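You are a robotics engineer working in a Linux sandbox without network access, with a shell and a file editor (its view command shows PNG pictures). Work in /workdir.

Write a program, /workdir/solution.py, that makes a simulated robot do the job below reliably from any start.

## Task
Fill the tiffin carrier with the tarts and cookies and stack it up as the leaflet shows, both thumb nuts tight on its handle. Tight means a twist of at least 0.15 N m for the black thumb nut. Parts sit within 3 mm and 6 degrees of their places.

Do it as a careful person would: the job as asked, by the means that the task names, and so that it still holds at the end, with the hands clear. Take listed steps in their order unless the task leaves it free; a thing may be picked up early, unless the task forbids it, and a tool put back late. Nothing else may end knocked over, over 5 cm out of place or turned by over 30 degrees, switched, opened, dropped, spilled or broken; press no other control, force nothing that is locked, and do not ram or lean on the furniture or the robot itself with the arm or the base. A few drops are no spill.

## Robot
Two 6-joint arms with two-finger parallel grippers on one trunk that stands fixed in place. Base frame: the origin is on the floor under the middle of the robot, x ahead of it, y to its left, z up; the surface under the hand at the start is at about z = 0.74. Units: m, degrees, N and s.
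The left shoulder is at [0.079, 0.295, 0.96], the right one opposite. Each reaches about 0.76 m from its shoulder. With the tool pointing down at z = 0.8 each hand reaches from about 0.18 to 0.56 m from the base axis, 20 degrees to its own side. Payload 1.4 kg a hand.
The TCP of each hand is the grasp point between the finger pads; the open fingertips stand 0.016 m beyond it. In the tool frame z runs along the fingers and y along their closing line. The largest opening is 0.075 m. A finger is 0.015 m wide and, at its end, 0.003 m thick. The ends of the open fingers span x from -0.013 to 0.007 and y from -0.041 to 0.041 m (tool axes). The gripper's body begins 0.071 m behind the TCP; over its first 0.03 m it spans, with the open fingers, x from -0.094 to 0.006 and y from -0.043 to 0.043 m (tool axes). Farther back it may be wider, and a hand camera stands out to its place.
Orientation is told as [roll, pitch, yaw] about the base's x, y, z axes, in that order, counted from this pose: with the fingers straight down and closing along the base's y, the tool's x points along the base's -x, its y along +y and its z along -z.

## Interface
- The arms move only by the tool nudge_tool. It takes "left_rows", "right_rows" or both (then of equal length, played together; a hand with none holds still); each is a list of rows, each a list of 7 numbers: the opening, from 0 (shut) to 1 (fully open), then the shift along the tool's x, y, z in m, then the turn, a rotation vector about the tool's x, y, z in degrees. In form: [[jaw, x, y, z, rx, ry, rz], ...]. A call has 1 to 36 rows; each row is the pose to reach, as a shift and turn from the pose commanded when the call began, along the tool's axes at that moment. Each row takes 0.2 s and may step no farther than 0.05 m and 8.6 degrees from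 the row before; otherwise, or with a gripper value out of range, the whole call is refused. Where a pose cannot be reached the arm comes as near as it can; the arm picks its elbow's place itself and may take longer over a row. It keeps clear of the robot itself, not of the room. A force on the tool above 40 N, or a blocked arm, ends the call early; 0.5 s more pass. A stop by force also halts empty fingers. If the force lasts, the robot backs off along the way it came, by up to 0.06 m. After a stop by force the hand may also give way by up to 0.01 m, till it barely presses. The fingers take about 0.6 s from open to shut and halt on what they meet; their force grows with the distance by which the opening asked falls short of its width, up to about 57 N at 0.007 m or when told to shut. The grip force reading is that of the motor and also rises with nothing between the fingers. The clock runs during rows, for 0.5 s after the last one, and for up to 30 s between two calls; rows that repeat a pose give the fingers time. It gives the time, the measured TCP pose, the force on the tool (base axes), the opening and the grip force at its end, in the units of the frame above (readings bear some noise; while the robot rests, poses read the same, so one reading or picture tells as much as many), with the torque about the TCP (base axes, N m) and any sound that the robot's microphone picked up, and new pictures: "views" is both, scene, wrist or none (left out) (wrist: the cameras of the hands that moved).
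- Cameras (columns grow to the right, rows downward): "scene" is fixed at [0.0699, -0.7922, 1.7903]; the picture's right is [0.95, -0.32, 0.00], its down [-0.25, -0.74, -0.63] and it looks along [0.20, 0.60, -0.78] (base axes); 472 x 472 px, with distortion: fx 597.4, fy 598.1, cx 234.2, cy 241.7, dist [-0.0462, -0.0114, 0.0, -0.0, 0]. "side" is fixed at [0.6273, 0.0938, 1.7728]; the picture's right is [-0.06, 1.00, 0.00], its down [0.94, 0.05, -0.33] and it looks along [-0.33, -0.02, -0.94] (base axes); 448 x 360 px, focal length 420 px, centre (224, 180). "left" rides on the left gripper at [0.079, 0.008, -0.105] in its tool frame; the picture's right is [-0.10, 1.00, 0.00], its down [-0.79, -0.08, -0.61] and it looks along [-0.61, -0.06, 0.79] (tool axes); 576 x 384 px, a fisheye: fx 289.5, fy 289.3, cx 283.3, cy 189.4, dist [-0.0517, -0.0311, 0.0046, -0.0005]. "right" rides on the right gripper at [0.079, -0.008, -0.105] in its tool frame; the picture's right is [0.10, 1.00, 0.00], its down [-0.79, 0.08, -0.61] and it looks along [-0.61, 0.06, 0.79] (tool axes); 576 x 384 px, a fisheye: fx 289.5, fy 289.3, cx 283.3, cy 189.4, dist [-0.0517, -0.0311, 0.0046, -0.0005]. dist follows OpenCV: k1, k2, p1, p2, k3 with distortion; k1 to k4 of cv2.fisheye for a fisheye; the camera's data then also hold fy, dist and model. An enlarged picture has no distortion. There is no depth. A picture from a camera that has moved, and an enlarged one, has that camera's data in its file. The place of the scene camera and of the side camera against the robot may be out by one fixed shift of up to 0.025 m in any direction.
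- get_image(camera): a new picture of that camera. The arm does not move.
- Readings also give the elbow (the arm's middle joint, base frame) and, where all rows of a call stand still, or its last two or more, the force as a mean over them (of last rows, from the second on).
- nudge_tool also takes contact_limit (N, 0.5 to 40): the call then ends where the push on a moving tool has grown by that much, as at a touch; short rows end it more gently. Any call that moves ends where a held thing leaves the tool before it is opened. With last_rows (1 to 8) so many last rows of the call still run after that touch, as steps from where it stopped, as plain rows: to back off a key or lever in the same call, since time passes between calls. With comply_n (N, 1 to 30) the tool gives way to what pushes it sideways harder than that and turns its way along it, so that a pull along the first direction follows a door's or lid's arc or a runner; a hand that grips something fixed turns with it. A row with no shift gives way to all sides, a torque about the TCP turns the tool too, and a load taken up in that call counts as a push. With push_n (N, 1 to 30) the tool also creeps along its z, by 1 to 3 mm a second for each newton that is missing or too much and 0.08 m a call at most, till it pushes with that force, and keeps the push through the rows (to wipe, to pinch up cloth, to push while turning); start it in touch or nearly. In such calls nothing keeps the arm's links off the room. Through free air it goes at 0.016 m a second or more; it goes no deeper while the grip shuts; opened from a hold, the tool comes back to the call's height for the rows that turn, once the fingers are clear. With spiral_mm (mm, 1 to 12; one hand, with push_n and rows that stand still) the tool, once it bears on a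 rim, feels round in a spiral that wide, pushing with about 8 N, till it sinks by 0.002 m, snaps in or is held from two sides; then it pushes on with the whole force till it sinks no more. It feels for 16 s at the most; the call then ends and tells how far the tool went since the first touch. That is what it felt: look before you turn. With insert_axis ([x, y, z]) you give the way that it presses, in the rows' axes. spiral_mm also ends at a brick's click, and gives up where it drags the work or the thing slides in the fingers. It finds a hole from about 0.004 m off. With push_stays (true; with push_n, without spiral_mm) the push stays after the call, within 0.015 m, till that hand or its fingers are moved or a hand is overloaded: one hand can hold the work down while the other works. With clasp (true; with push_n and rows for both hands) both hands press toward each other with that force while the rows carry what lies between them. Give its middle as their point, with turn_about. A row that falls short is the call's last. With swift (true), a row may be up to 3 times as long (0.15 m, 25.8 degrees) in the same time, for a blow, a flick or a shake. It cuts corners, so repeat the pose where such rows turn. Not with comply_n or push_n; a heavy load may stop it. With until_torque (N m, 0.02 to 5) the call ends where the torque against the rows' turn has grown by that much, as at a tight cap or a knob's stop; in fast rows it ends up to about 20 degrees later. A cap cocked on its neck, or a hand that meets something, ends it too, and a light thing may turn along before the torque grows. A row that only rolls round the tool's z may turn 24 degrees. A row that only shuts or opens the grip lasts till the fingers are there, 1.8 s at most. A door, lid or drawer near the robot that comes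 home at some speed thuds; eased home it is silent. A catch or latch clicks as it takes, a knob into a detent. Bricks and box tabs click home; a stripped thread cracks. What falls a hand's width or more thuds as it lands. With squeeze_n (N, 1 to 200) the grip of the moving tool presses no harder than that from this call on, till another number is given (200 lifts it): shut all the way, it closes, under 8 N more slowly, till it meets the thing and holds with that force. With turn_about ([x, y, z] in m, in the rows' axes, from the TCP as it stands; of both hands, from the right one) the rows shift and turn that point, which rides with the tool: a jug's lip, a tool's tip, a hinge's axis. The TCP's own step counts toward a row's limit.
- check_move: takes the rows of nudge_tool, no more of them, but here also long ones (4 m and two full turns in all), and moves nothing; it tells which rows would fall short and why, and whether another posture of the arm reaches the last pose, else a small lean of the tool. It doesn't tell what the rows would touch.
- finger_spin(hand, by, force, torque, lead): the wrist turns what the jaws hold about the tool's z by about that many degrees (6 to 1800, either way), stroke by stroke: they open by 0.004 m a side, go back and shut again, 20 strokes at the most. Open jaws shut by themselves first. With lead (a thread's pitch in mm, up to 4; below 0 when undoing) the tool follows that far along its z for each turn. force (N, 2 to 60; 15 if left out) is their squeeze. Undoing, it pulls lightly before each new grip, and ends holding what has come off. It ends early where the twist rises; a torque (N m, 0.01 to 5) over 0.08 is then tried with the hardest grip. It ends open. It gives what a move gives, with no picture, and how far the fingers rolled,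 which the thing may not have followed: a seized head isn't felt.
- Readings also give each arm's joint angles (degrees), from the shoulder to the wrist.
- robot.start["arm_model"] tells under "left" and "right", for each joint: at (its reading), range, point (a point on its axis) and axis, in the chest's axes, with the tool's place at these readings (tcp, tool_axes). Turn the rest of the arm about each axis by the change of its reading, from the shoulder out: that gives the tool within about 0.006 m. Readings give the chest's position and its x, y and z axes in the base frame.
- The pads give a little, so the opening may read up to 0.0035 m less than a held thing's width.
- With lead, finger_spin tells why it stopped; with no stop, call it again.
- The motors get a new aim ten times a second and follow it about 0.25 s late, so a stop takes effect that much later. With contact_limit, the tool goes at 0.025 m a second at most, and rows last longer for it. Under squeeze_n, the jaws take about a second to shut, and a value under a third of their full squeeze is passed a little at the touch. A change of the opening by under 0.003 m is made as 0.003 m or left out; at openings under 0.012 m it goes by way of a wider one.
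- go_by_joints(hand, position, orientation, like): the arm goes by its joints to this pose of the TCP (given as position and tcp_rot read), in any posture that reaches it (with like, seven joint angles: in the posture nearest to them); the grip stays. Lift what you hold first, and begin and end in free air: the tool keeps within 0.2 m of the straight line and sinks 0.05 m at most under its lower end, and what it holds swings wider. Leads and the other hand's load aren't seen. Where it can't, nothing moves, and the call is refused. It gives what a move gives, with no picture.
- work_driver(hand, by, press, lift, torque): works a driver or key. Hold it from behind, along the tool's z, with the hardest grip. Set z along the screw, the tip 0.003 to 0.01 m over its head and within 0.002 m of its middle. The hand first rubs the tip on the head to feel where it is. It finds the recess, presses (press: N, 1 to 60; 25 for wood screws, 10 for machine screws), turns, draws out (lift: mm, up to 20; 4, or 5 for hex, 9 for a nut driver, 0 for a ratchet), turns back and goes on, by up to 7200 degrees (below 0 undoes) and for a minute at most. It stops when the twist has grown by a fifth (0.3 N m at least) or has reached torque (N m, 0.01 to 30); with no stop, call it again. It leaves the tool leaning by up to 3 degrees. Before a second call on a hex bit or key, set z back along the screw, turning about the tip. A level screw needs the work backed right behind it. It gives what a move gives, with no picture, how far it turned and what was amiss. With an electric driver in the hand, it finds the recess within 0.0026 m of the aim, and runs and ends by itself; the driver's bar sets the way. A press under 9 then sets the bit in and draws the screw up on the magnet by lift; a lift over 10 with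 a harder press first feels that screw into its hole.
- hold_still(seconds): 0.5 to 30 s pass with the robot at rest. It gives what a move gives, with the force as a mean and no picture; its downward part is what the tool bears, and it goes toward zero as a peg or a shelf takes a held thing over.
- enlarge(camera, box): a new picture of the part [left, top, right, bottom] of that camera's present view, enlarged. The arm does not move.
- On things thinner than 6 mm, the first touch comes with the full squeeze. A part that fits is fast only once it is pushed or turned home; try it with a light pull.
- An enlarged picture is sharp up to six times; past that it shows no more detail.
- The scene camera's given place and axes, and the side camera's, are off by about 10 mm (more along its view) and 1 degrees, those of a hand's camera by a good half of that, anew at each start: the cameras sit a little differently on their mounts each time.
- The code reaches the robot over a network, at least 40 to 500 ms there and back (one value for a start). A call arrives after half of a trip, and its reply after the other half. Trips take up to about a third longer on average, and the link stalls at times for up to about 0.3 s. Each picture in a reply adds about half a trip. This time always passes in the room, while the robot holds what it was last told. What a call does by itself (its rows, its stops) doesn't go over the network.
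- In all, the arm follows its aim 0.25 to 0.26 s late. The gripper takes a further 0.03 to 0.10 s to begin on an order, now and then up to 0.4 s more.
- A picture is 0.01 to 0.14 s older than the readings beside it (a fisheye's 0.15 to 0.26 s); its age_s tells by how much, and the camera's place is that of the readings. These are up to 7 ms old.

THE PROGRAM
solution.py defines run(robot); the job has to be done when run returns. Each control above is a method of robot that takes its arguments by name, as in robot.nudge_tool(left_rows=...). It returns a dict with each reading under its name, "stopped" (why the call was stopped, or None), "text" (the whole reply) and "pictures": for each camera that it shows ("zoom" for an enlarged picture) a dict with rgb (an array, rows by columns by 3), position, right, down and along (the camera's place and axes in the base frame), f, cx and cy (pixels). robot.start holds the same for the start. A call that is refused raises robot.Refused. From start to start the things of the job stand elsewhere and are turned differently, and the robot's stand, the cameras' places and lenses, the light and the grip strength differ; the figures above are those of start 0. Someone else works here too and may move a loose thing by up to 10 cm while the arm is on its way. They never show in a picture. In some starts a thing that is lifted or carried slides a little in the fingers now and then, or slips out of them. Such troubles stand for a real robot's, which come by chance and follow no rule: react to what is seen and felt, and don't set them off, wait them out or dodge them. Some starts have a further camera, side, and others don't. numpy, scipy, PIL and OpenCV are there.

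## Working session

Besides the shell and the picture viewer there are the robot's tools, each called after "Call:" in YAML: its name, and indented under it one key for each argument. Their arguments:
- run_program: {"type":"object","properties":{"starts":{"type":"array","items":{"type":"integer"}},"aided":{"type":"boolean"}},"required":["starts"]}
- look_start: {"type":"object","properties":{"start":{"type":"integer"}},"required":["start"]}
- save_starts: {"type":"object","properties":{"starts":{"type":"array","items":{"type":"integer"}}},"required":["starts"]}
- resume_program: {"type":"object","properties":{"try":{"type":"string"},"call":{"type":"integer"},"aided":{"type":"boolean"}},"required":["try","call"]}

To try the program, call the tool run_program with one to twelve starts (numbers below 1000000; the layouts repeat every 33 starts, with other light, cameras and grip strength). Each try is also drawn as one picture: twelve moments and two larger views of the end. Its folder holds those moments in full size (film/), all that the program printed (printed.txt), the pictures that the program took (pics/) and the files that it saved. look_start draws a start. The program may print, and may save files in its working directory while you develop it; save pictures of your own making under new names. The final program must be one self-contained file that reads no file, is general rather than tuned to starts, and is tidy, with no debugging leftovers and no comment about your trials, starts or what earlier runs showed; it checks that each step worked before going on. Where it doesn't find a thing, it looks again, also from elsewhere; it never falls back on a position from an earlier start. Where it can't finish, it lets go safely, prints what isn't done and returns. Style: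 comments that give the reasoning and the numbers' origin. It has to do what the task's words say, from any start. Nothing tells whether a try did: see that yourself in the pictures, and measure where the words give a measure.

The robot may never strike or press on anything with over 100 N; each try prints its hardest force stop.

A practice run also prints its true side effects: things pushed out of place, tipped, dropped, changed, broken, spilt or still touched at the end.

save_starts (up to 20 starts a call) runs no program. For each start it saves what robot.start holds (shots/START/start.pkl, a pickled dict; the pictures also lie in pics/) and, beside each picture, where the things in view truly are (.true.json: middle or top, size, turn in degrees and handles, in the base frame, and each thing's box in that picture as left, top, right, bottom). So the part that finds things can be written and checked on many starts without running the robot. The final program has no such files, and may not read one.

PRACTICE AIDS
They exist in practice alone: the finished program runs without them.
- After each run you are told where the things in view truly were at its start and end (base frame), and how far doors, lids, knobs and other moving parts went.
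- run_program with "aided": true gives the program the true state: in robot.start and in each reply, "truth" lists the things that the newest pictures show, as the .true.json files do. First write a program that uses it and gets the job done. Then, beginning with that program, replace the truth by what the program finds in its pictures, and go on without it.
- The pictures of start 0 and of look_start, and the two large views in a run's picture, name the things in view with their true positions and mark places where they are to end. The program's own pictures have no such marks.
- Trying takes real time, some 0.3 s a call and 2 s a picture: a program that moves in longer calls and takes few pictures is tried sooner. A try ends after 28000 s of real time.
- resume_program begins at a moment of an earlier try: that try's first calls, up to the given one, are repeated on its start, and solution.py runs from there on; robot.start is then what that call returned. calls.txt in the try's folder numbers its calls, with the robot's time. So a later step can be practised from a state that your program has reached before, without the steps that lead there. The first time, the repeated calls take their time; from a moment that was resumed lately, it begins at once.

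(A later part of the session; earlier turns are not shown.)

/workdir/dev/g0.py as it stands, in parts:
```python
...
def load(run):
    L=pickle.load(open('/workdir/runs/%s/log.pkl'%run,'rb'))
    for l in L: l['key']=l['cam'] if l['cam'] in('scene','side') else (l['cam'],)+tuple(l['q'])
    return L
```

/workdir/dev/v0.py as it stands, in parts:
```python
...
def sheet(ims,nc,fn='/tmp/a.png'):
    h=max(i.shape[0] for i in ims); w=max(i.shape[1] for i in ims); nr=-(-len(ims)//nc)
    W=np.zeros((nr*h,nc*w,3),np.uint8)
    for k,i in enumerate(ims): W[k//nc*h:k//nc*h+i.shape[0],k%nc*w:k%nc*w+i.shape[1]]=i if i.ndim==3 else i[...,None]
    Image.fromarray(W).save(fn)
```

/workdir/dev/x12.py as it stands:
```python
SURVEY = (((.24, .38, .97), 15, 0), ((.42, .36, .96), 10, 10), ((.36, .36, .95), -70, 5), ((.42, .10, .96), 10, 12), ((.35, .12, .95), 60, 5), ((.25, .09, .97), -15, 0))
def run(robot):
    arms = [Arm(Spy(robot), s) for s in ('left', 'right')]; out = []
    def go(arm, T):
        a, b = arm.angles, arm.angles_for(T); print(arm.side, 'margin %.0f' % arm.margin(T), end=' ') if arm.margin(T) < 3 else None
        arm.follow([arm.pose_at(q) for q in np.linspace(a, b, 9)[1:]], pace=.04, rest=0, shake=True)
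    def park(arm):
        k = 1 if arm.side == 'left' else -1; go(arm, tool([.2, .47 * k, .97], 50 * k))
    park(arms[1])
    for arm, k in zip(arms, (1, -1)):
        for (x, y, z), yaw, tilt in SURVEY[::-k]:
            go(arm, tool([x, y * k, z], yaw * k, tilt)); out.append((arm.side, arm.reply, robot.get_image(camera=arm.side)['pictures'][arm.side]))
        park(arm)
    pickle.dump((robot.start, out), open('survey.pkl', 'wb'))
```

Call:
run_program:
  starts: [0,2,3,4,5,7,11,12,14,17,22,26]

```text
start 0: the program ran to its end; ended at 78 s after 27 calls; force stops 0; side effects: none; picture: runs/024_start0/film.png
truly, at the start (base frame, m): tiffin carrier base middle [0.44, 0.05, 0.803], turned -90.0 degrees; green tiffin tier middle [0.304, 0.433, 0.755], turned 18.0 degrees; baked pineapple tart middle [0.394, -0.184, 0.759], turned 106.0 degrees; baked pineapple tart middle [0.228, -0.188, 0.751], turned -98.0 degrees; baked pineapple tart middle [0.243, 0.108, 0.751], turned -37.0 degrees; baked pineapple tart middle [0.553, -0.034, 0.751], turned 155.0 degrees; yellow tiffin tier middle [0.262, 0.234, 0.755], turned -75.0 degrees; chocolate tart middle [0.506, -0.097, 0.754], turned -96.0 degrees; chocolate tart middle [0.554, 0.081, 0.751], turned -48.0 degrees; chocolate tart middle [0.627, -0.234, 0.751], turned 127.0 degrees; chocolate tart middle [0.33, -0.331, 0.751], turned -125.0 degrees; pink tiffin tier middle [0.497, 0.372, 0.755], turned 0.0 degrees; cashew cookie middle [0.253, -0.009, 0.751], turned 142.0 degrees; cashew cookie middle [0.51, -0.17, 0.751], turned 29.0 degrees; cashew cookie middle [0.276, -0.278, 0.751], turned 82.0 degrees; cashew cookie middle [0.27, -0.337, 0.751], turned -170.0 degrees
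truly, at the end (base frame, m): tiffin carrier base middle [0.44, 0.05, 0.803], turned -90.0 degrees; green tiffin tier middle [0.304, 0.433, 0.755], turned 18.0 degrees; baked pineapple tart middle [0.394, -0.184, 0.759], turned 106.0 degrees; baked pineapple tart middle [0.228, -0.188, 0.751], turned -98.0 degrees; baked pineapple tart middle [0.243, 0.108, 0.751], turned -37.0 degrees; baked pineapple tart middle [0.553, -0.034, 0.751], turned 155.0 degrees; yellow tiffin tier middle [0.262, 0.234, 0.755], turned -75.0 degrees; chocolate tart middle [0.506, -0.097, 0.754], turned -96.0 degrees; chocolate tart middle [0.554, 0.081, 0.751], turned -48.0 degrees; chocolate tart middle [0.627, -0.234, 0.751], turned 127.0 degrees; chocolate tart middle [0.33, -0.331, 0.751], turned -125.0 degrees; pink tiffin tier middle [0.497, 0.372, 0.755], turned 0.0 degrees; cashew cookie middle [0.253, -0.009, 0.751], turned 142.0 degrees; cashew cookie middle [0.51, -0.17, 0.751], turned 29.0 degrees; cashew cookie middle [0.276, -0.278, 0.751], turned 82.0 degrees; cashew cookie middle [0.27, -0.337, 0.751], turned -170.0 degrees

start 2: the program ran to its end; ended at 70 s after 27 calls; force stops 0; side effects: none; picture: runs/024_start2/film.png
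truly, at the start (base frame, m): tiffin carrier base middle [0.513, 0.078, 0.803], turned -93.0 degrees; green tiffin tier middle [0.398, 0.409, 0.755], turned 164.0 degrees; baked pineapple tart middle [0.37, -0.093, 0.759], turned 106.0 degrees; baked pineapple tart middle [0.325, -0.262, 0.751], turned -168.0 degrees; baked pineapple tart middle [0.458, -0.258, 0.751], turned -142.0 degrees; baked pineapple tart middle [0.364, -0.214, 0.754], turned -164.0 degrees; yellow tiffin tier middle [0.399, 0.249, 0.755], turned 6.0 degrees; chocolate tart middle [0.69, -0.148, 0.751], turned -55.0 degrees; chocolate tart middle [0.628, -0.116, 0.751], turned 47.0 degrees; chocolate tart middle [0.543, -0.107, 0.759], turned -97.0 degrees; chocolate tart middle [0.286, 0.049, 0.751], turned -175.0 degrees; pink tiffin tier middle [0.581, 0.407, 0.755], turned 176.0 degrees; cashew cookie middle [0.32, 0.132, 0.751], turned -152.0 degrees; cashew cookie middle [0.657, -0.057, 0.751], turned -40.0 degrees; cashew cookie middle [0.345, 0.044, 0.751], turned 90.0 degrees; cashew cookie middle [0.48, -0.188, 0.759], turned 2.0 degrees
truly, at the end (base frame, m): tiffin carrier base middle [0.513, 0.078, 0.803], turned -93.0 degrees; green tiffin tier middle [0.398, 0.409, 0.755], turned 164.0 degrees; baked pineapple tart middle [0.37, -0.093, 0.759], turned 106.0 degrees; baked pineapple tart middle [0.325, -0.262, 0.751], turned -168.0 degrees; baked pineapple tart middle [0.458, -0.258, 0.751], turned -142.0 degrees; baked pineapple tart middle [0.364, -0.214, 0.754], turned -164.0 degrees; yellow tiffin tier middle [0.399, 0.249, 0.755], turned 6.0 degrees; chocolate tart middle [0.69, -0.148, 0.751], turned -55.0 degrees; chocolate tart middle [0.628, -0.116, 0.751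], turned 47.0 degrees; chocolate tart middle [0.543, -0.107, 0.759], turned -97.0 degrees; chocolate tart middle [0.286, 0.049, 0.751], turned -175.0 degrees; pink tiffin tier middle [0.581, 0.407, 0.755], turned 176.0 degrees; cashew cookie middle [0.32, 0.132, 0.751], turned -152.0 degrees; cashew cookie middle [0.657, -0.057, 0.751], turned -40.0 degrees; cashew cookie middle [0.345, 0.044, 0.751], turned 90.0 degrees; cashew cookie middle [0.48, -0.188, 0.759], turned 2.0 degrees

start 3: the program ran to its end; ended at 69 s after 27 calls; force stops 0; side effects: none; picture: runs/024_start3/film.png
truly, at the start (base frame, m): tiffin carrier base middle [0.586, -0.012, 0.803], turned -92.0 degrees; green tiffin tier middle [0.441, 0.324, 0.755], turned 137.0 degrees; baked pineapple tart middle [0.626, -0.179, 0.759], turned -56.0 degrees; baked pineapple tart middle [0.732, -0.275, 0.751], turned -134.0 degrees; baked pineapple tart middle [0.545, -0.158, 0.759], turned 61.0 degrees; baked pineapple tart middle [0.492, -0.209, 0.759], turned 17.0 degrees; yellow tiffin tier middle [0.445, 0.15, 0.755], turned 0.0 degrees; chocolate tart middle [0.375, -0.022, 0.751], turned 178.0 degrees; chocolate tart middle [0.387, -0.076, 0.751], turned 69.0 degrees; chocolate tart middle [0.359, -0.148, 0.751], turned 90.0 degrees; chocolate tart middle [0.368, -0.268, 0.751], turned 71.0 degrees; pink tiffin tier middle [0.73, 0.326, 0.755], turned -19.0 degrees; cashew cookie middle [0.415, -0.184, 0.759], turned 93.0 degrees; cashew cookie middle [0.467, -0.3, 0.759], turned -94.0 degrees; cashew cookie middle [0.691, -0.192, 0.751], turned -67.0 degrees; cashew cookie middle [0.56, -0.229, 0.759], turned -90.0 degrees
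truly, at the end (base frame, m): tiffin carrier base middle [0.586, -0.012, 0.803], turned -92.0 degrees; green tiffin tier middle [0.441, 0.324, 0.755], turned 137.0 degrees; baked pineapple tart middle [0.626, -0.179, 0.759], turned -56.0 degrees; baked pineapple tart middle [0.732, -0.275, 0.751], turned -134.0 degrees; baked pineapple tart middle [0.545, -0.158, 0.759], turned 61.0 degrees; baked pineapple tart middle [0.492, -0.209, 0.759], turned 17.0 degrees; yellow tiffin tier middle [0.445, 0.15, 0.755], turned 0.0 degrees; chocolate tart middle [0.375, -0.022, 0.751], turned 178.0 degrees; chocolate tart middle [0.387, -0.076, 0.751], turned 69.0 degrees; chocolate tart middle [0.359, -0.148, 0.751], turned 90.0 degrees; chocolate tart middle [0.368, -0.268, 0.751], turned 71.0 degrees; pink tiffin tier middle [0.73, 0.326, 0.755], turned -19.0 degrees; cashew cookie middle [0.415, -0.184, 0.759], turned 93.0 degrees; cashew cookie middle [0.467, -0.3, 0.759], turned -94.0 degrees; cashew cookie middle [0.691, -0.192, 0.751], turned -67.0 degrees; cashew cookie middle [0.56, -0.229, 0.759], turned -90.0 degrees

start 4: the program ran to its end; ended at 72 s after 27 calls; force stops 0; side effects: none; picture: runs/024_start4/film.png
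truly, at the start (base frame, m): tiffin carrier base middle [0.54, 0.1, 0.803], turned -90.0 degrees; green tiffin tier middle [0.419, 0.481, 0.755], turned -8.0 degrees; baked pineapple tart middle [0.364, 0.091, 0.751], turned 52.0 degrees; baked pineapple tart middle [0.666, 0.021, 0.751], turned -104.0 degrees; baked pineapple tart middle [0.632, -0.069, 0.751], turned 170.0 degrees; baked pineapple tart middle [0.628, 0.076, 0.751], turned -133.0 degrees; yellow tiffin tier middle [0.387, 0.268, 0.755], turned -2.0 degrees; chocolate tart middle [0.295, -0.149, 0.751], turned 34.0 degrees; chocolate tart middle [0.349, -0.292, 0.751], turned -80.0 degrees; chocolate tart middle [0.386, -0.212, 0.756], turned -87.0 degrees; chocolate tart middle [0.544, -0.027, 0.759], turned -173.0 degrees; pink tiffin tier middle [0.636, 0.413, 0.755], turned 27.0 degrees; cashew cookie middle [0.326, -0.088, 0.755], turned 148.0 degrees; cashew cookie middle [0.347, 0.03, 0.751], turned 120.0 degrees; cashew cookie middle [0.638, -0.196, 0.751], turned -170.0 degrees; cashew cookie middle [0.431, -0.035, 0.759], turned -29.0 degrees
truly, at the end (base frame, m): tiffin carrier base middle [0.54, 0.1, 0.803], turned -90.0 degrees; green tiffin tier middle [0.419, 0.481, 0.755], turned -8.0 degrees; baked pineapple tart middle [0.364, 0.091, 0.751], turned 52.0 degrees; baked pineapple tart middle [0.666, 0.021, 0.751], turned -104.0 degrees; baked pineapple tart middle [0.632, -0.069, 0.751], turned 170.0 degrees; baked pineapple tart middle [0.628, 0.076, 0.751], turned -133.0 degrees; yellow tiffin tier middle [0.387, 0.268, 0.755], turned -2.0 degrees; chocolate tart middle [0.295, -0.149, 0.751], turned 34.0 degrees; chocolate tart middle [0.349, -0.292, 0.751], turned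 -80.0 degrees; chocolate tart middle [0.386, -0.212, 0.756], turned -87.0 degrees; chocolate tart middle [0.544, -0.027, 0.759], turned -173.0 degrees; pink tiffin tier middle [0.636, 0.413, 0.755], turned 27.0 degrees; cashew cookie middle [0.326, -0.088, 0.755], turned 148.0 degrees; cashew cookie middle [0.347, 0.03, 0.751], turned 120.0 degrees; cashew cookie middle [0.638, -0.196, 0.751], turned -170.0 degrees; cashew cookie middle [0.431, -0.035, 0.759], turned -29.0 degrees

start 5: the program ran to its end; ended at 75 s after 27 calls; force stops 0; side effects: none; picture: runs/024_start5/film.png
truly, at the start (base frame, m): tiffin carrier base middle [0.487, 0.109, 0.803], turned -5.0 degrees; green tiffin tier middle [0.326, 0.447, 0.755], turned -16.0 degrees; baked pineapple tart middle [0.332, 0.077, 0.751], turned -40.0 degrees; baked pineapple tart middle [0.593, -0.095, 0.751], turned 42.0 degrees; baked pineapple tart middle [0.25, -0.019, 0.751], turned -24.0 degrees; baked pineapple tart middle [0.313, 0.125, 0.751], turned -72.0 degrees; yellow tiffin tier middle [0.326, 0.299, 0.755], turned 0.0 degrees; chocolate tart middle [0.291, -0.107, 0.755], turned -39.0 degrees; chocolate tart middle [0.529, 0.212, 0.751], turned 21.0 degrees; chocolate tart middle [0.586, 0.212, 0.751], turned 160.0 degrees; chocolate tart middle [0.326, -0.053, 0.759], turned -130.0 degrees; pink tiffin tier middle [0.628, 0.478, 0.755], turned 76.0 degrees; cashew cookie middle [0.269, 0.074, 0.751], turned 176.0 degrees; cashew cookie middle [0.637, 0.026, 0.751], turned 118.0 degrees; cashew cookie middle [0.4, -0.154, 0.755], turned -85.0 degrees; cashew cookie middle [0.445, -0.044, 0.759], turned -137.0 degrees
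truly, at the end (base frame, m): tiffin carrier base middle [0.487, 0.109, 0.803], turned -5.0 degrees; green tiffin tier middle [0.326, 0.447, 0.755], turned -16.0 degrees; baked pineapple tart middle [0.332, 0.077, 0.751], turned -40.0 degrees; baked pineapple tart middle [0.593, -0.095, 0.751], turned 42.0 degrees; baked pineapple tart middle [0.25, -0.019, 0.751], turned -24.0 degrees; baked pineapple tart middle [0.313, 0.125, 0.751], turned -72.0 degrees; yellow tiffin tier middle [0.326, 0.299, 0.755], turned 0.0 degrees; chocolate tart middle [0.291, -0.107, 0.755], turned -39.0 degrees; chocolate tart middle [0.529, 0.212, 0.751], turned 21.0 degrees; chocolate tart middle [0.586, 0.212, 0.751], turned 160.0 degrees; chocolate tart middle [0.326, -0.053, 0.759], turned -130.0 degrees; pink tiffin tier middle [0.628, 0.478, 0.755], turned 76.0 degrees; cashew cookie middle [0.269, 0.074, 0.751], turned 176.0 degrees; cashew cookie middle [0.637, 0.026, 0.751], turned 118.0 degrees; cashew cookie middle [0.4, -0.154, 0.755], turned -85.0 degrees; cashew cookie middle [0.445, -0.044, 0.759], turned -137.0 degrees

start 7: the program ran to its end; ended at 70 s after 27 calls; force stops 0; side effects: none; picture: runs/024_start7/film.png
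truly, at the start (base frame, m): tiffin carrier base middle [0.44, 0.06, 0.803], turned -82.0 degrees; green tiffin tier middle [0.282, 0.414, 0.755], turned 165.0 degrees; baked pineapple tart middle [0.57, -0.091, 0.751], turned -86.0 degrees; baked pineapple tart middle [0.4, -0.236, 0.759], turned 155.0 degrees; baked pineapple tart middle [0.3, -0.296, 0.751], turned 126.0 degrees; baked pineapple tart middle [0.538, -0.194, 0.751], turned -49.0 degrees; yellow tiffin tier middle [0.3, 0.25, 0.755], turned -93.0 degrees; chocolate tart middle [0.446, -0.047, 0.754], turned 179.0 degrees; chocolate tart middle [0.273, 0.082, 0.751], turned -103.0 degrees; chocolate tart middle [0.286, 0.002, 0.751], turned 65.0 degrees; chocolate tart middle [0.549, 0.102, 0.751], turned 90.0 degrees; pink tiffin tier middle [0.512, 0.38, 0.755], turned -41.0 degrees; cashew cookie middle [0.279, -0.154, 0.759], turned 9.0 degrees; cashew cookie middle [0.476, -0.143, 0.759], turned -155.0 degrees; cashew cookie middle [0.225, -0.291, 0.751], turned -87.0 degrees; cashew cookie middle [0.211, -0.103, 0.751], turned -120.0 degrees
truly, at the end (base frame, m): tiffin carrier base middle [0.44, 0.06, 0.803], turned -82.0 degrees; green tiffin tier middle [0.282, 0.414, 0.755], turned 165.0 degrees; baked pineapple tart middle [0.57, -0.091, 0.751], turned -86.0 degrees; baked pineapple tart middle [0.4, -0.236, 0.759], turned 155.0 degrees; baked pineapple tart middle [0.3, -0.296, 0.751], turned 126.0 degrees; baked pineapple tart middle [0.538, -0.194, 0.751], turned -49.0 degrees; yellow tiffin tier middle [0.3, 0.25, 0.755], turned -93.0 degrees; chocolate tart middle [0.446, -0.047, 0.754], turned 179.0 degrees; chocolate tart middle [0.273, 0.082, 0.751], turned -103.0 degrees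; chocolate tart middle [0.286, 0.002, 0.751], turned 65.0 degrees; chocolate tart middle [0.549, 0.102, 0.751], turned 90.0 degrees; pink tiffin tier middle [0.512, 0.38, 0.755], turned -41.0 degrees; cashew cookie middle [0.279, -0.154, 0.759], turned 9.0 degrees; cashew cookie middle [0.476, -0.143, 0.759], turned -155.0 degrees; cashew cookie middle [0.225, -0.291, 0.751], turned -87.0 degrees; cashew cookie middle [0.211, -0.103, 0.751], turned -120.0 degrees

start 11: the program ran to its end; ended at 72 s after 27 calls; force stops 0; side effects: none; picture: runs/024_start11/film.png
truly, at the start (base frame, m): tiffin carrier base middle [0.44, -0.05, 0.803], turned -90.0 degrees; green tiffin tier middle [0.281, 0.258, 0.755], turned -169.0 degrees; baked pineapple tart middle [0.559, -0.194, 0.751], turned -159.0 degrees; baked pineapple tart middle [0.215, -0.115, 0.751], turned 94.0 degrees; baked pineapple tart middle [0.365, -0.405, 0.751], turned -75.0 degrees; baked pineapple tart middle [0.566, -0.074, 0.751], turned -14.0 degrees; yellow tiffin tier middle [0.305, 0.114, 0.755], turned -4.0 degrees; chocolate tart middle [0.386, -0.185, 0.759], turned 69.0 degrees; chocolate tart middle [0.5, -0.17, 0.755], turned 72.0 degrees; chocolate tart middle [0.324, -0.122, 0.751], turned 28.0 degrees; chocolate tart middle [0.55, -0.263, 0.751], turned -96.0 degrees; pink tiffin tier middle [0.479, 0.262, 0.755], turned -5.0 degrees; cashew cookie middle [0.22, -0.198, 0.751], turned 121.0 degrees; cashew cookie middle [0.202, -0.282, 0.751], turned -113.0 degrees; cashew cookie middle [0.243, -0.399, 0.751], turned 89.0 degrees; cashew cookie middle [0.298, -0.396, 0.751], turned 81.0 degrees
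truly, at the end (base frame, m): tiffin carrier base middle [0.44, -0.05, 0.803], turned -90.0 degrees; green tiffin tier middle [0.281, 0.258, 0.755], turned -169.0 degrees; baked pineapple tart middle [0.559, -0.194, 0.751], turned -159.0 degrees; baked pineapple tart middle [0.215, -0.115, 0.751], turned 94.0 degrees; baked pineapple tart middle [0.365, -0.405, 0.751], turned -75.0 degrees; baked pineapple tart middle [0.566, -0.074, 0.751], turned -14.0 degrees; yellow tiffin tier middle [0.305, 0.114, 0.755], turned -4.0 degrees; chocolate tart middle [0.386, -0.185, 0.759], turned 69.0 degrees; chocolate tart middle [0.5, -0.17, 0.755], turned 72.0 degrees; chocolate tart middle [0.324, -0.122, 0.751], turned 28.0 degrees; chocolate tart middle [0.55, -0.263, 0.751], turned -96.0 degrees; pink tiffin tier middle [0.479, 0.262, 0.755], turned -5.0 degrees; cashew cookie middle [0.22, -0.198, 0.751], turned 121.0 degrees; cashew cookie middle [0.202, -0.282, 0.751], turned -113.0 degrees; cashew cookie middle [0.243, -0.399, 0.751], turned 89.0 degrees; cashew cookie middle [0.298, -0.396, 0.751], turned 81.0 degrees

start 12: the program ran to its end; ended at 77 s after 27 calls; force stops 0; side effects: none; picture: runs/024_start12/film.png
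truly, at the start (base frame, m): tiffin carrier base middle [0.604, 0.088, 0.803], turned 160.0 degrees; green tiffin tier middle [0.408, 0.401, 0.755], turned 84.0 degrees; baked pineapple tart middle [0.377, 0.107, 0.751], turned 11.0 degrees; baked pineapple tart middle [0.418, -0.107, 0.759], turned -12.0 degrees; baked pineapple tart middle [0.419, 0.035, 0.751], turned 73.0 degrees; baked pineapple tart middle [0.666, -0.03, 0.751], turned 163.0 degrees; yellow tiffin tier middle [0.391, 0.219, 0.755], turned -6.0 degrees; chocolate tart middle [0.368, -0.042, 0.759], turned 47.0 degrees; chocolate tart middle [0.471, -0.13, 0.759], turned -105.0 degrees; chocolate tart middle [0.476, 0.082, 0.751], turned 167.0 degrees; chocolate tart middle [0.678, -0.084, 0.751], turned -119.0 degrees; pink tiffin tier middle [0.617, 0.447, 0.755], turned -90.0 degrees; cashew cookie middle [0.386, -0.247, 0.751], turned -179.0 degrees; cashew cookie middle [0.447, -0.274, 0.751], turned -24.0 degrees; cashew cookie middle [0.306, -0.111, 0.751], turned -3.0 degrees; cashew cookie middle [0.655, -0.148, 0.751], turned -11.0 degrees
truly, at the end (base frame, m): tiffin carrier base middle [0.604, 0.088, 0.803], turned 160.0 degrees; green tiffin tier middle [0.408, 0.401, 0.755], turned 84.0 degrees; baked pineapple tart middle [0.377, 0.107, 0.751], turned 11.0 degrees; baked pineapple tart middle [0.418, -0.107, 0.759], turned -12.0 degrees; baked pineapple tart middle [0.419, 0.035, 0.751], turned 73.0 degrees; baked pineapple tart middle [0.666, -0.03, 0.751], turned 163.0 degrees; yellow tiffin tier middle [0.391, 0.219, 0.755], turned -6.0 degrees; chocolate tart middle [0.368, -0.042, 0.759], turned 47.0 degrees; chocolate tart middle [0.471, -0.13, 0.759], turned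 -105.0 degrees; chocolate tart middle [0.476, 0.082, 0.751], turned 167.0 degrees; chocolate tart middle [0.678, -0.084, 0.751], turned -119.0 degrees; pink tiffin tier middle [0.617, 0.447, 0.755], turned -90.0 degrees; cashew cookie middle [0.386, -0.247, 0.751], turned -179.0 degrees; cashew cookie middle [0.447, -0.274, 0.751], turned -24.0 degrees; cashew cookie middle [0.306, -0.111, 0.751], turned -3.0 degrees; cashew cookie middle [0.655, -0.148, 0.751], turned -11.0 degrees

start 14: the program ran to its end; ended at 73 s after 27 calls; force stops 0; side effects: none; picture: runs/024_start14/film.png
truly, at the start (base frame, m): tiffin carrier base middle [0.492, 0.008, 0.803], turned 4.0 degrees; green tiffin tier middle [0.31, 0.305, 0.755], turned -95.0 degrees; baked pineapple tart middle [0.536, -0.137, 0.751], turned 107.0 degrees; baked pineapple tart middle [0.284, -0.213, 0.759], turned 29.0 degrees; baked pineapple tart middle [0.543, -0.28, 0.751], turned 176.0 degrees; baked pineapple tart middle [0.396, -0.176, 0.759], turned 12.0 degrees; yellow tiffin tier middle [0.285, 0.146, 0.755], turned 5.0 degrees; chocolate tart middle [0.208, -0.151, 0.751], turned -8.0 degrees; chocolate tart middle [0.487, -0.282, 0.759], turned -162.0 degrees; chocolate tart middle [0.297, -0.402, 0.751], turned 175.0 degrees; chocolate tart middle [0.608, -0.189, 0.751], turned -179.0 degrees; pink tiffin tier middle [0.498, 0.31, 0.755], turned 95.0 degrees; cashew cookie middle [0.468, -0.134, 0.759], turned -155.0 degrees; cashew cookie middle [0.354, -0.362, 0.751], turned 109.0 degrees; cashew cookie middle [0.48, -0.189, 0.759], turned -140.0 degrees; cashew cookie middle [0.256, -0.109, 0.755], turned 94.0 degrees
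truly, at the end (base frame, m): tiffin carrier base middle [0.492, 0.008, 0.803], turned 4.0 degrees; green tiffin tier middle [0.31, 0.305, 0.755], turned -95.0 degrees; baked pineapple tart middle [0.536, -0.137, 0.751], turned 107.0 degrees; baked pineapple tart middle [0.284, -0.213, 0.759], turned 29.0 degrees; baked pineapple tart middle [0.543, -0.28, 0.751], turned 176.0 degrees; baked pineapple tart middle [0.396, -0.176, 0.759], turned 12.0 degrees; yellow tiffin tier middle [0.285, 0.146, 0.755], turned 5.0 degrees; chocolate tart middle [0.208, -0.151, 0.751], turned -8.0 degrees; chocolate tart middle [0.487, -0.282, 0.759], turned -162.0 degrees; chocolate tart middle [0.297, -0.402, 0.751], turned 175.0 degrees; chocolate tart middle [0.608, -0.189, 0.751], turned -179.0 degrees; pink tiffin tier middle [0.498, 0.31, 0.755], turned 95.0 degrees; cashew cookie middle [0.468, -0.134, 0.759], turned -155.0 degrees; cashew cookie middle [0.354, -0.362, 0.751], turned 109.0 degrees; cashew cookie middle [0.48, -0.189, 0.759], turned -140.0 degrees; cashew cookie middle [0.256, -0.109, 0.755], turned 94.0 degrees

start 17: the program ran to its end; ended at 70 s after 27 calls; force stops 0; side effects: none; picture: runs/024_start17/film.png
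truly, at the start (base frame, m): tiffin carrier base middle [0.537, -0.046, 0.803], turned -91.0 degrees; green tiffin tier middle [0.422, 0.25, 0.755], turned 9.0 degrees; baked pineapple tart middle [0.705, -0.087, 0.751], turned 130.0 degrees; baked pineapple tart middle [0.566, -0.358, 0.754], turned -141.0 degrees; baked pineapple tart middle [0.294, -0.367, 0.751], turned 69.0 degrees; baked pineapple tart middle [0.36, -0.086, 0.751], turned 83.0 degrees; yellow tiffin tier middle [0.403, 0.11, 0.755], turned 0.0 degrees; chocolate tart middle [0.31, -0.107, 0.751], turned -8.0 degrees; chocolate tart middle [0.471, -0.396, 0.751], turned 120.0 degrees; chocolate tart middle [0.542, -0.175, 0.759], turned 126.0 degrees; chocolate tart middle [0.42, -0.337, 0.759], turned 64.0 degrees; pink tiffin tier middle [0.737, 0.18, 0.755], turned -74.0 degrees; cashew cookie middle [0.311, -0.164, 0.751], turned 46.0 degrees; cashew cookie middle [0.479, -0.158, 0.756], turned 111.0 degrees; cashew cookie middle [0.699, -0.184, 0.751], turned 61.0 degrees; cashew cookie middle [0.368, -0.138, 0.751], turned 126.0 degrees
truly, at the end (base frame, m): tiffin carrier base middle [0.537, -0.046, 0.803], turned -91.0 degrees; green tiffin tier middle [0.422, 0.25, 0.755], turned 9.0 degrees; baked pineapple tart middle [0.705, -0.087, 0.751], turned 130.0 degrees; baked pineapple tart middle [0.566, -0.358, 0.754], turned -141.0 degrees; baked pineapple tart middle [0.294, -0.367, 0.751], turned 69.0 degrees; baked pineapple tart middle [0.36, -0.086, 0.751], turned 83.0 degrees; yellow tiffin tier middle [0.403, 0.11, 0.755], turned 0.0 degrees; chocolate tart middle [0.31, -0.107, 0.751], turned -8.0 degrees; chocolate tart middle [0.471, -0.396, 0.751], turned 120.0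 degrees; chocolate tart middle [0.542, -0.175, 0.759], turned 126.0 degrees; chocolate tart middle [0.42, -0.337, 0.759], turned 64.0 degrees; pink tiffin tier middle [0.737, 0.18, 0.755], turned -74.0 degrees; cashew cookie middle [0.311, -0.164, 0.751], turned 46.0 degrees; cashew cookie middle [0.479, -0.158, 0.756], turned 111.0 degrees; cashew cookie middle [0.699, -0.184, 0.751], turned 61.0 degrees; cashew cookie middle [0.368, -0.138, 0.751], turned 126.0 degrees

start 22: the program ran to its end; ended at 74 s after 27 calls; force stops 0; side effects: none; picture: runs/024_start22/film.png
truly, at the start (base frame, m): tiffin carrier base middle [0.466, 0.011, 0.803], turned -96.0 degrees; green tiffin tier middle [0.298, 0.311, 0.755], turned -114.0 degrees; baked pineapple tart middle [0.543, -0.225, 0.751], turned -156.0 degrees; baked pineapple tart middle [0.327, -0.366, 0.751], turned 23.0 degrees; baked pineapple tart middle [0.362, -0.063, 0.751], turned 76.0 degrees; baked pineapple tart middle [0.429, -0.19, 0.759], turned -2.0 degrees; yellow tiffin tier middle [0.295, 0.15, 0.755], turned 0.0 degrees; chocolate tart middle [0.199, -0.236, 0.751], turned 19.0 degrees; chocolate tart middle [0.221, -0.147, 0.751], turned 22.0 degrees; chocolate tart middle [0.336, -0.214, 0.759], turned 102.0 degrees; chocolate tart middle [0.274, -0.353, 0.751], turned 15.0 degrees; pink tiffin tier middle [0.502, 0.309, 0.755], turned 90.0 degrees; cashew cookie middle [0.251, 0.048, 0.751], turned -141.0 degrees; cashew cookie middle [0.564, -0.164, 0.751], turned 2.0 degrees; cashew cookie middle [0.355, -0.144, 0.759], turned -137.0 degrees; cashew cookie middle [0.234, -0.265, 0.754], turned -89.0 degrees
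truly, at the end (base frame, m): tiffin carrier base middle [0.466, 0.011, 0.803], turned -96.0 degrees; green tiffin tier middle [0.298, 0.311, 0.755], turned -114.0 degrees; baked pineapple tart middle [0.543, -0.225, 0.751], turned -156.0 degrees; baked pineapple tart middle [0.327, -0.366, 0.751], turned 23.0 degrees; baked pineapple tart middle [0.362, -0.063, 0.751], turned 76.0 degrees; baked pineapple tart middle [0.429, -0.19, 0.759], turned -2.0 degrees; yellow tiffin tier middle [0.295, 0.15, 0.755], turned 0.0 degrees; chocolate tart middle [0.199, -0.236, 0.751], turned 19.0 degrees; chocolate tart middle [0.221, -0.147, 0.751], turned 22.0 degrees; chocolate tart middle [0.336, -0.214, 0.759], turned 102.0 degrees; chocolate tart middle [0.274, -0.353, 0.751], turned 15.0 degrees; pink tiffin tier middle [0.502, 0.309, 0.755], turned 90.0 degrees; cashew cookie middle [0.251, 0.048, 0.751], turned -141.0 degrees; cashew cookie middle [0.564, -0.164, 0.751], turned 2.0 degrees; cashew cookie middle [0.355, -0.144, 0.759], turned -137.0 degrees; cashew cookie middle [0.234, -0.265, 0.754], turned -89.0 degrees

start 26: the program ran to its end; ended at 76 s after 27 calls; force stops 0; side effects: none; picture: runs/024_start26/film.png
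truly, at the start (base frame, m): tiffin carrier base middle [0.559, 0.1, 0.803], turned -21.0 degrees; green tiffin tier middle [0.329, 0.453, 0.755], turned 86.0 degrees; baked pineapple tart middle [0.42, -0.007, 0.756], turned 148.0 degrees; baked pineapple tart middle [0.489, -0.062, 0.759], turned 106.0 degrees; baked pineapple tart middle [0.393, -0.189, 0.759], turned 120.0 degrees; baked pineapple tart middle [0.269, 0.031, 0.751], turned 31.0 degrees; yellow tiffin tier middle [0.324, 0.232, 0.755], turned 12.0 degrees; chocolate tart middle [0.547, -0.026, 0.755], turned 44.0 degrees; chocolate tart middle [0.26, -0.145, 0.751], turned -119.0 degrees; chocolate tart middle [0.61, -0.013, 0.751], turned -111.0 degrees; chocolate tart middle [0.275, -0.025, 0.751], turned -28.0 degrees; pink tiffin tier middle [0.509, 0.436, 0.755], turned -95.0 degrees; cashew cookie middle [0.609, -0.181, 0.751], turned 49.0 degrees; cashew cookie middle [0.411, -0.283, 0.751], turned 94.0 degrees; cashew cookie middle [0.27, -0.246, 0.751], turned -87.0 degrees; cashew cookie middle [0.635, -0.102, 0.751], turned 72.0 degrees
truly, at the end (base frame, m): tiffin carrier base middle [0.559, 0.1, 0.803], turned -21.0 degrees; green tiffin tier middle [0.329, 0.453, 0.755], turned 86.0 degrees; baked pineapple tart middle [0.42, -0.007, 0.756], turned 148.0 degrees; baked pineapple tart middle [0.489, -0.062, 0.759], turned 106.0 degrees; baked pineapple tart middle [0.393, -0.189, 0.759], turned 120.0 degrees; baked pineapple tart middle [0.269, 0.031, 0.751], turned 31.0 degrees; yellow tiffin tier middle [0.324, 0.232, 0.755], turned 12.0 degrees; chocolate tart middle [0.547, -0.026, 0.755], turned 44.0 degrees; chocolate tart middle [0.26, -0.145, 0.751], turned -119.0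 degrees; chocolate tart middle [0.61, -0.013, 0.751], turned -111.0 degrees; chocolate tart middle [0.275, -0.025, 0.751], turned -28.0 degrees; pink tiffin tier middle [0.509, 0.436, 0.755], turned -95.0 degrees; cashew cookie middle [0.609, -0.181, 0.751], turned 49.0 degrees; cashew cookie middle [0.411, -0.283, 0.751], turned 94.0 degrees; cashew cookie middle [0.27, -0.246, 0.751], turned -87.0 degrees; cashew cookie middle [0.635, -0.102, 0.751], turned 72.0 degrees
```

```bash
cd /workdir; python - <<'E'
import pickle,sys; sys.path.insert(0,'/workdir/dev')
from v0 import *
st,out=pickle.load(open('runs/024_start5/survey.pkl','rb'))
sheet([p['rgb'] for _,_,p in out],3)
E
```

```text
(no output)
```

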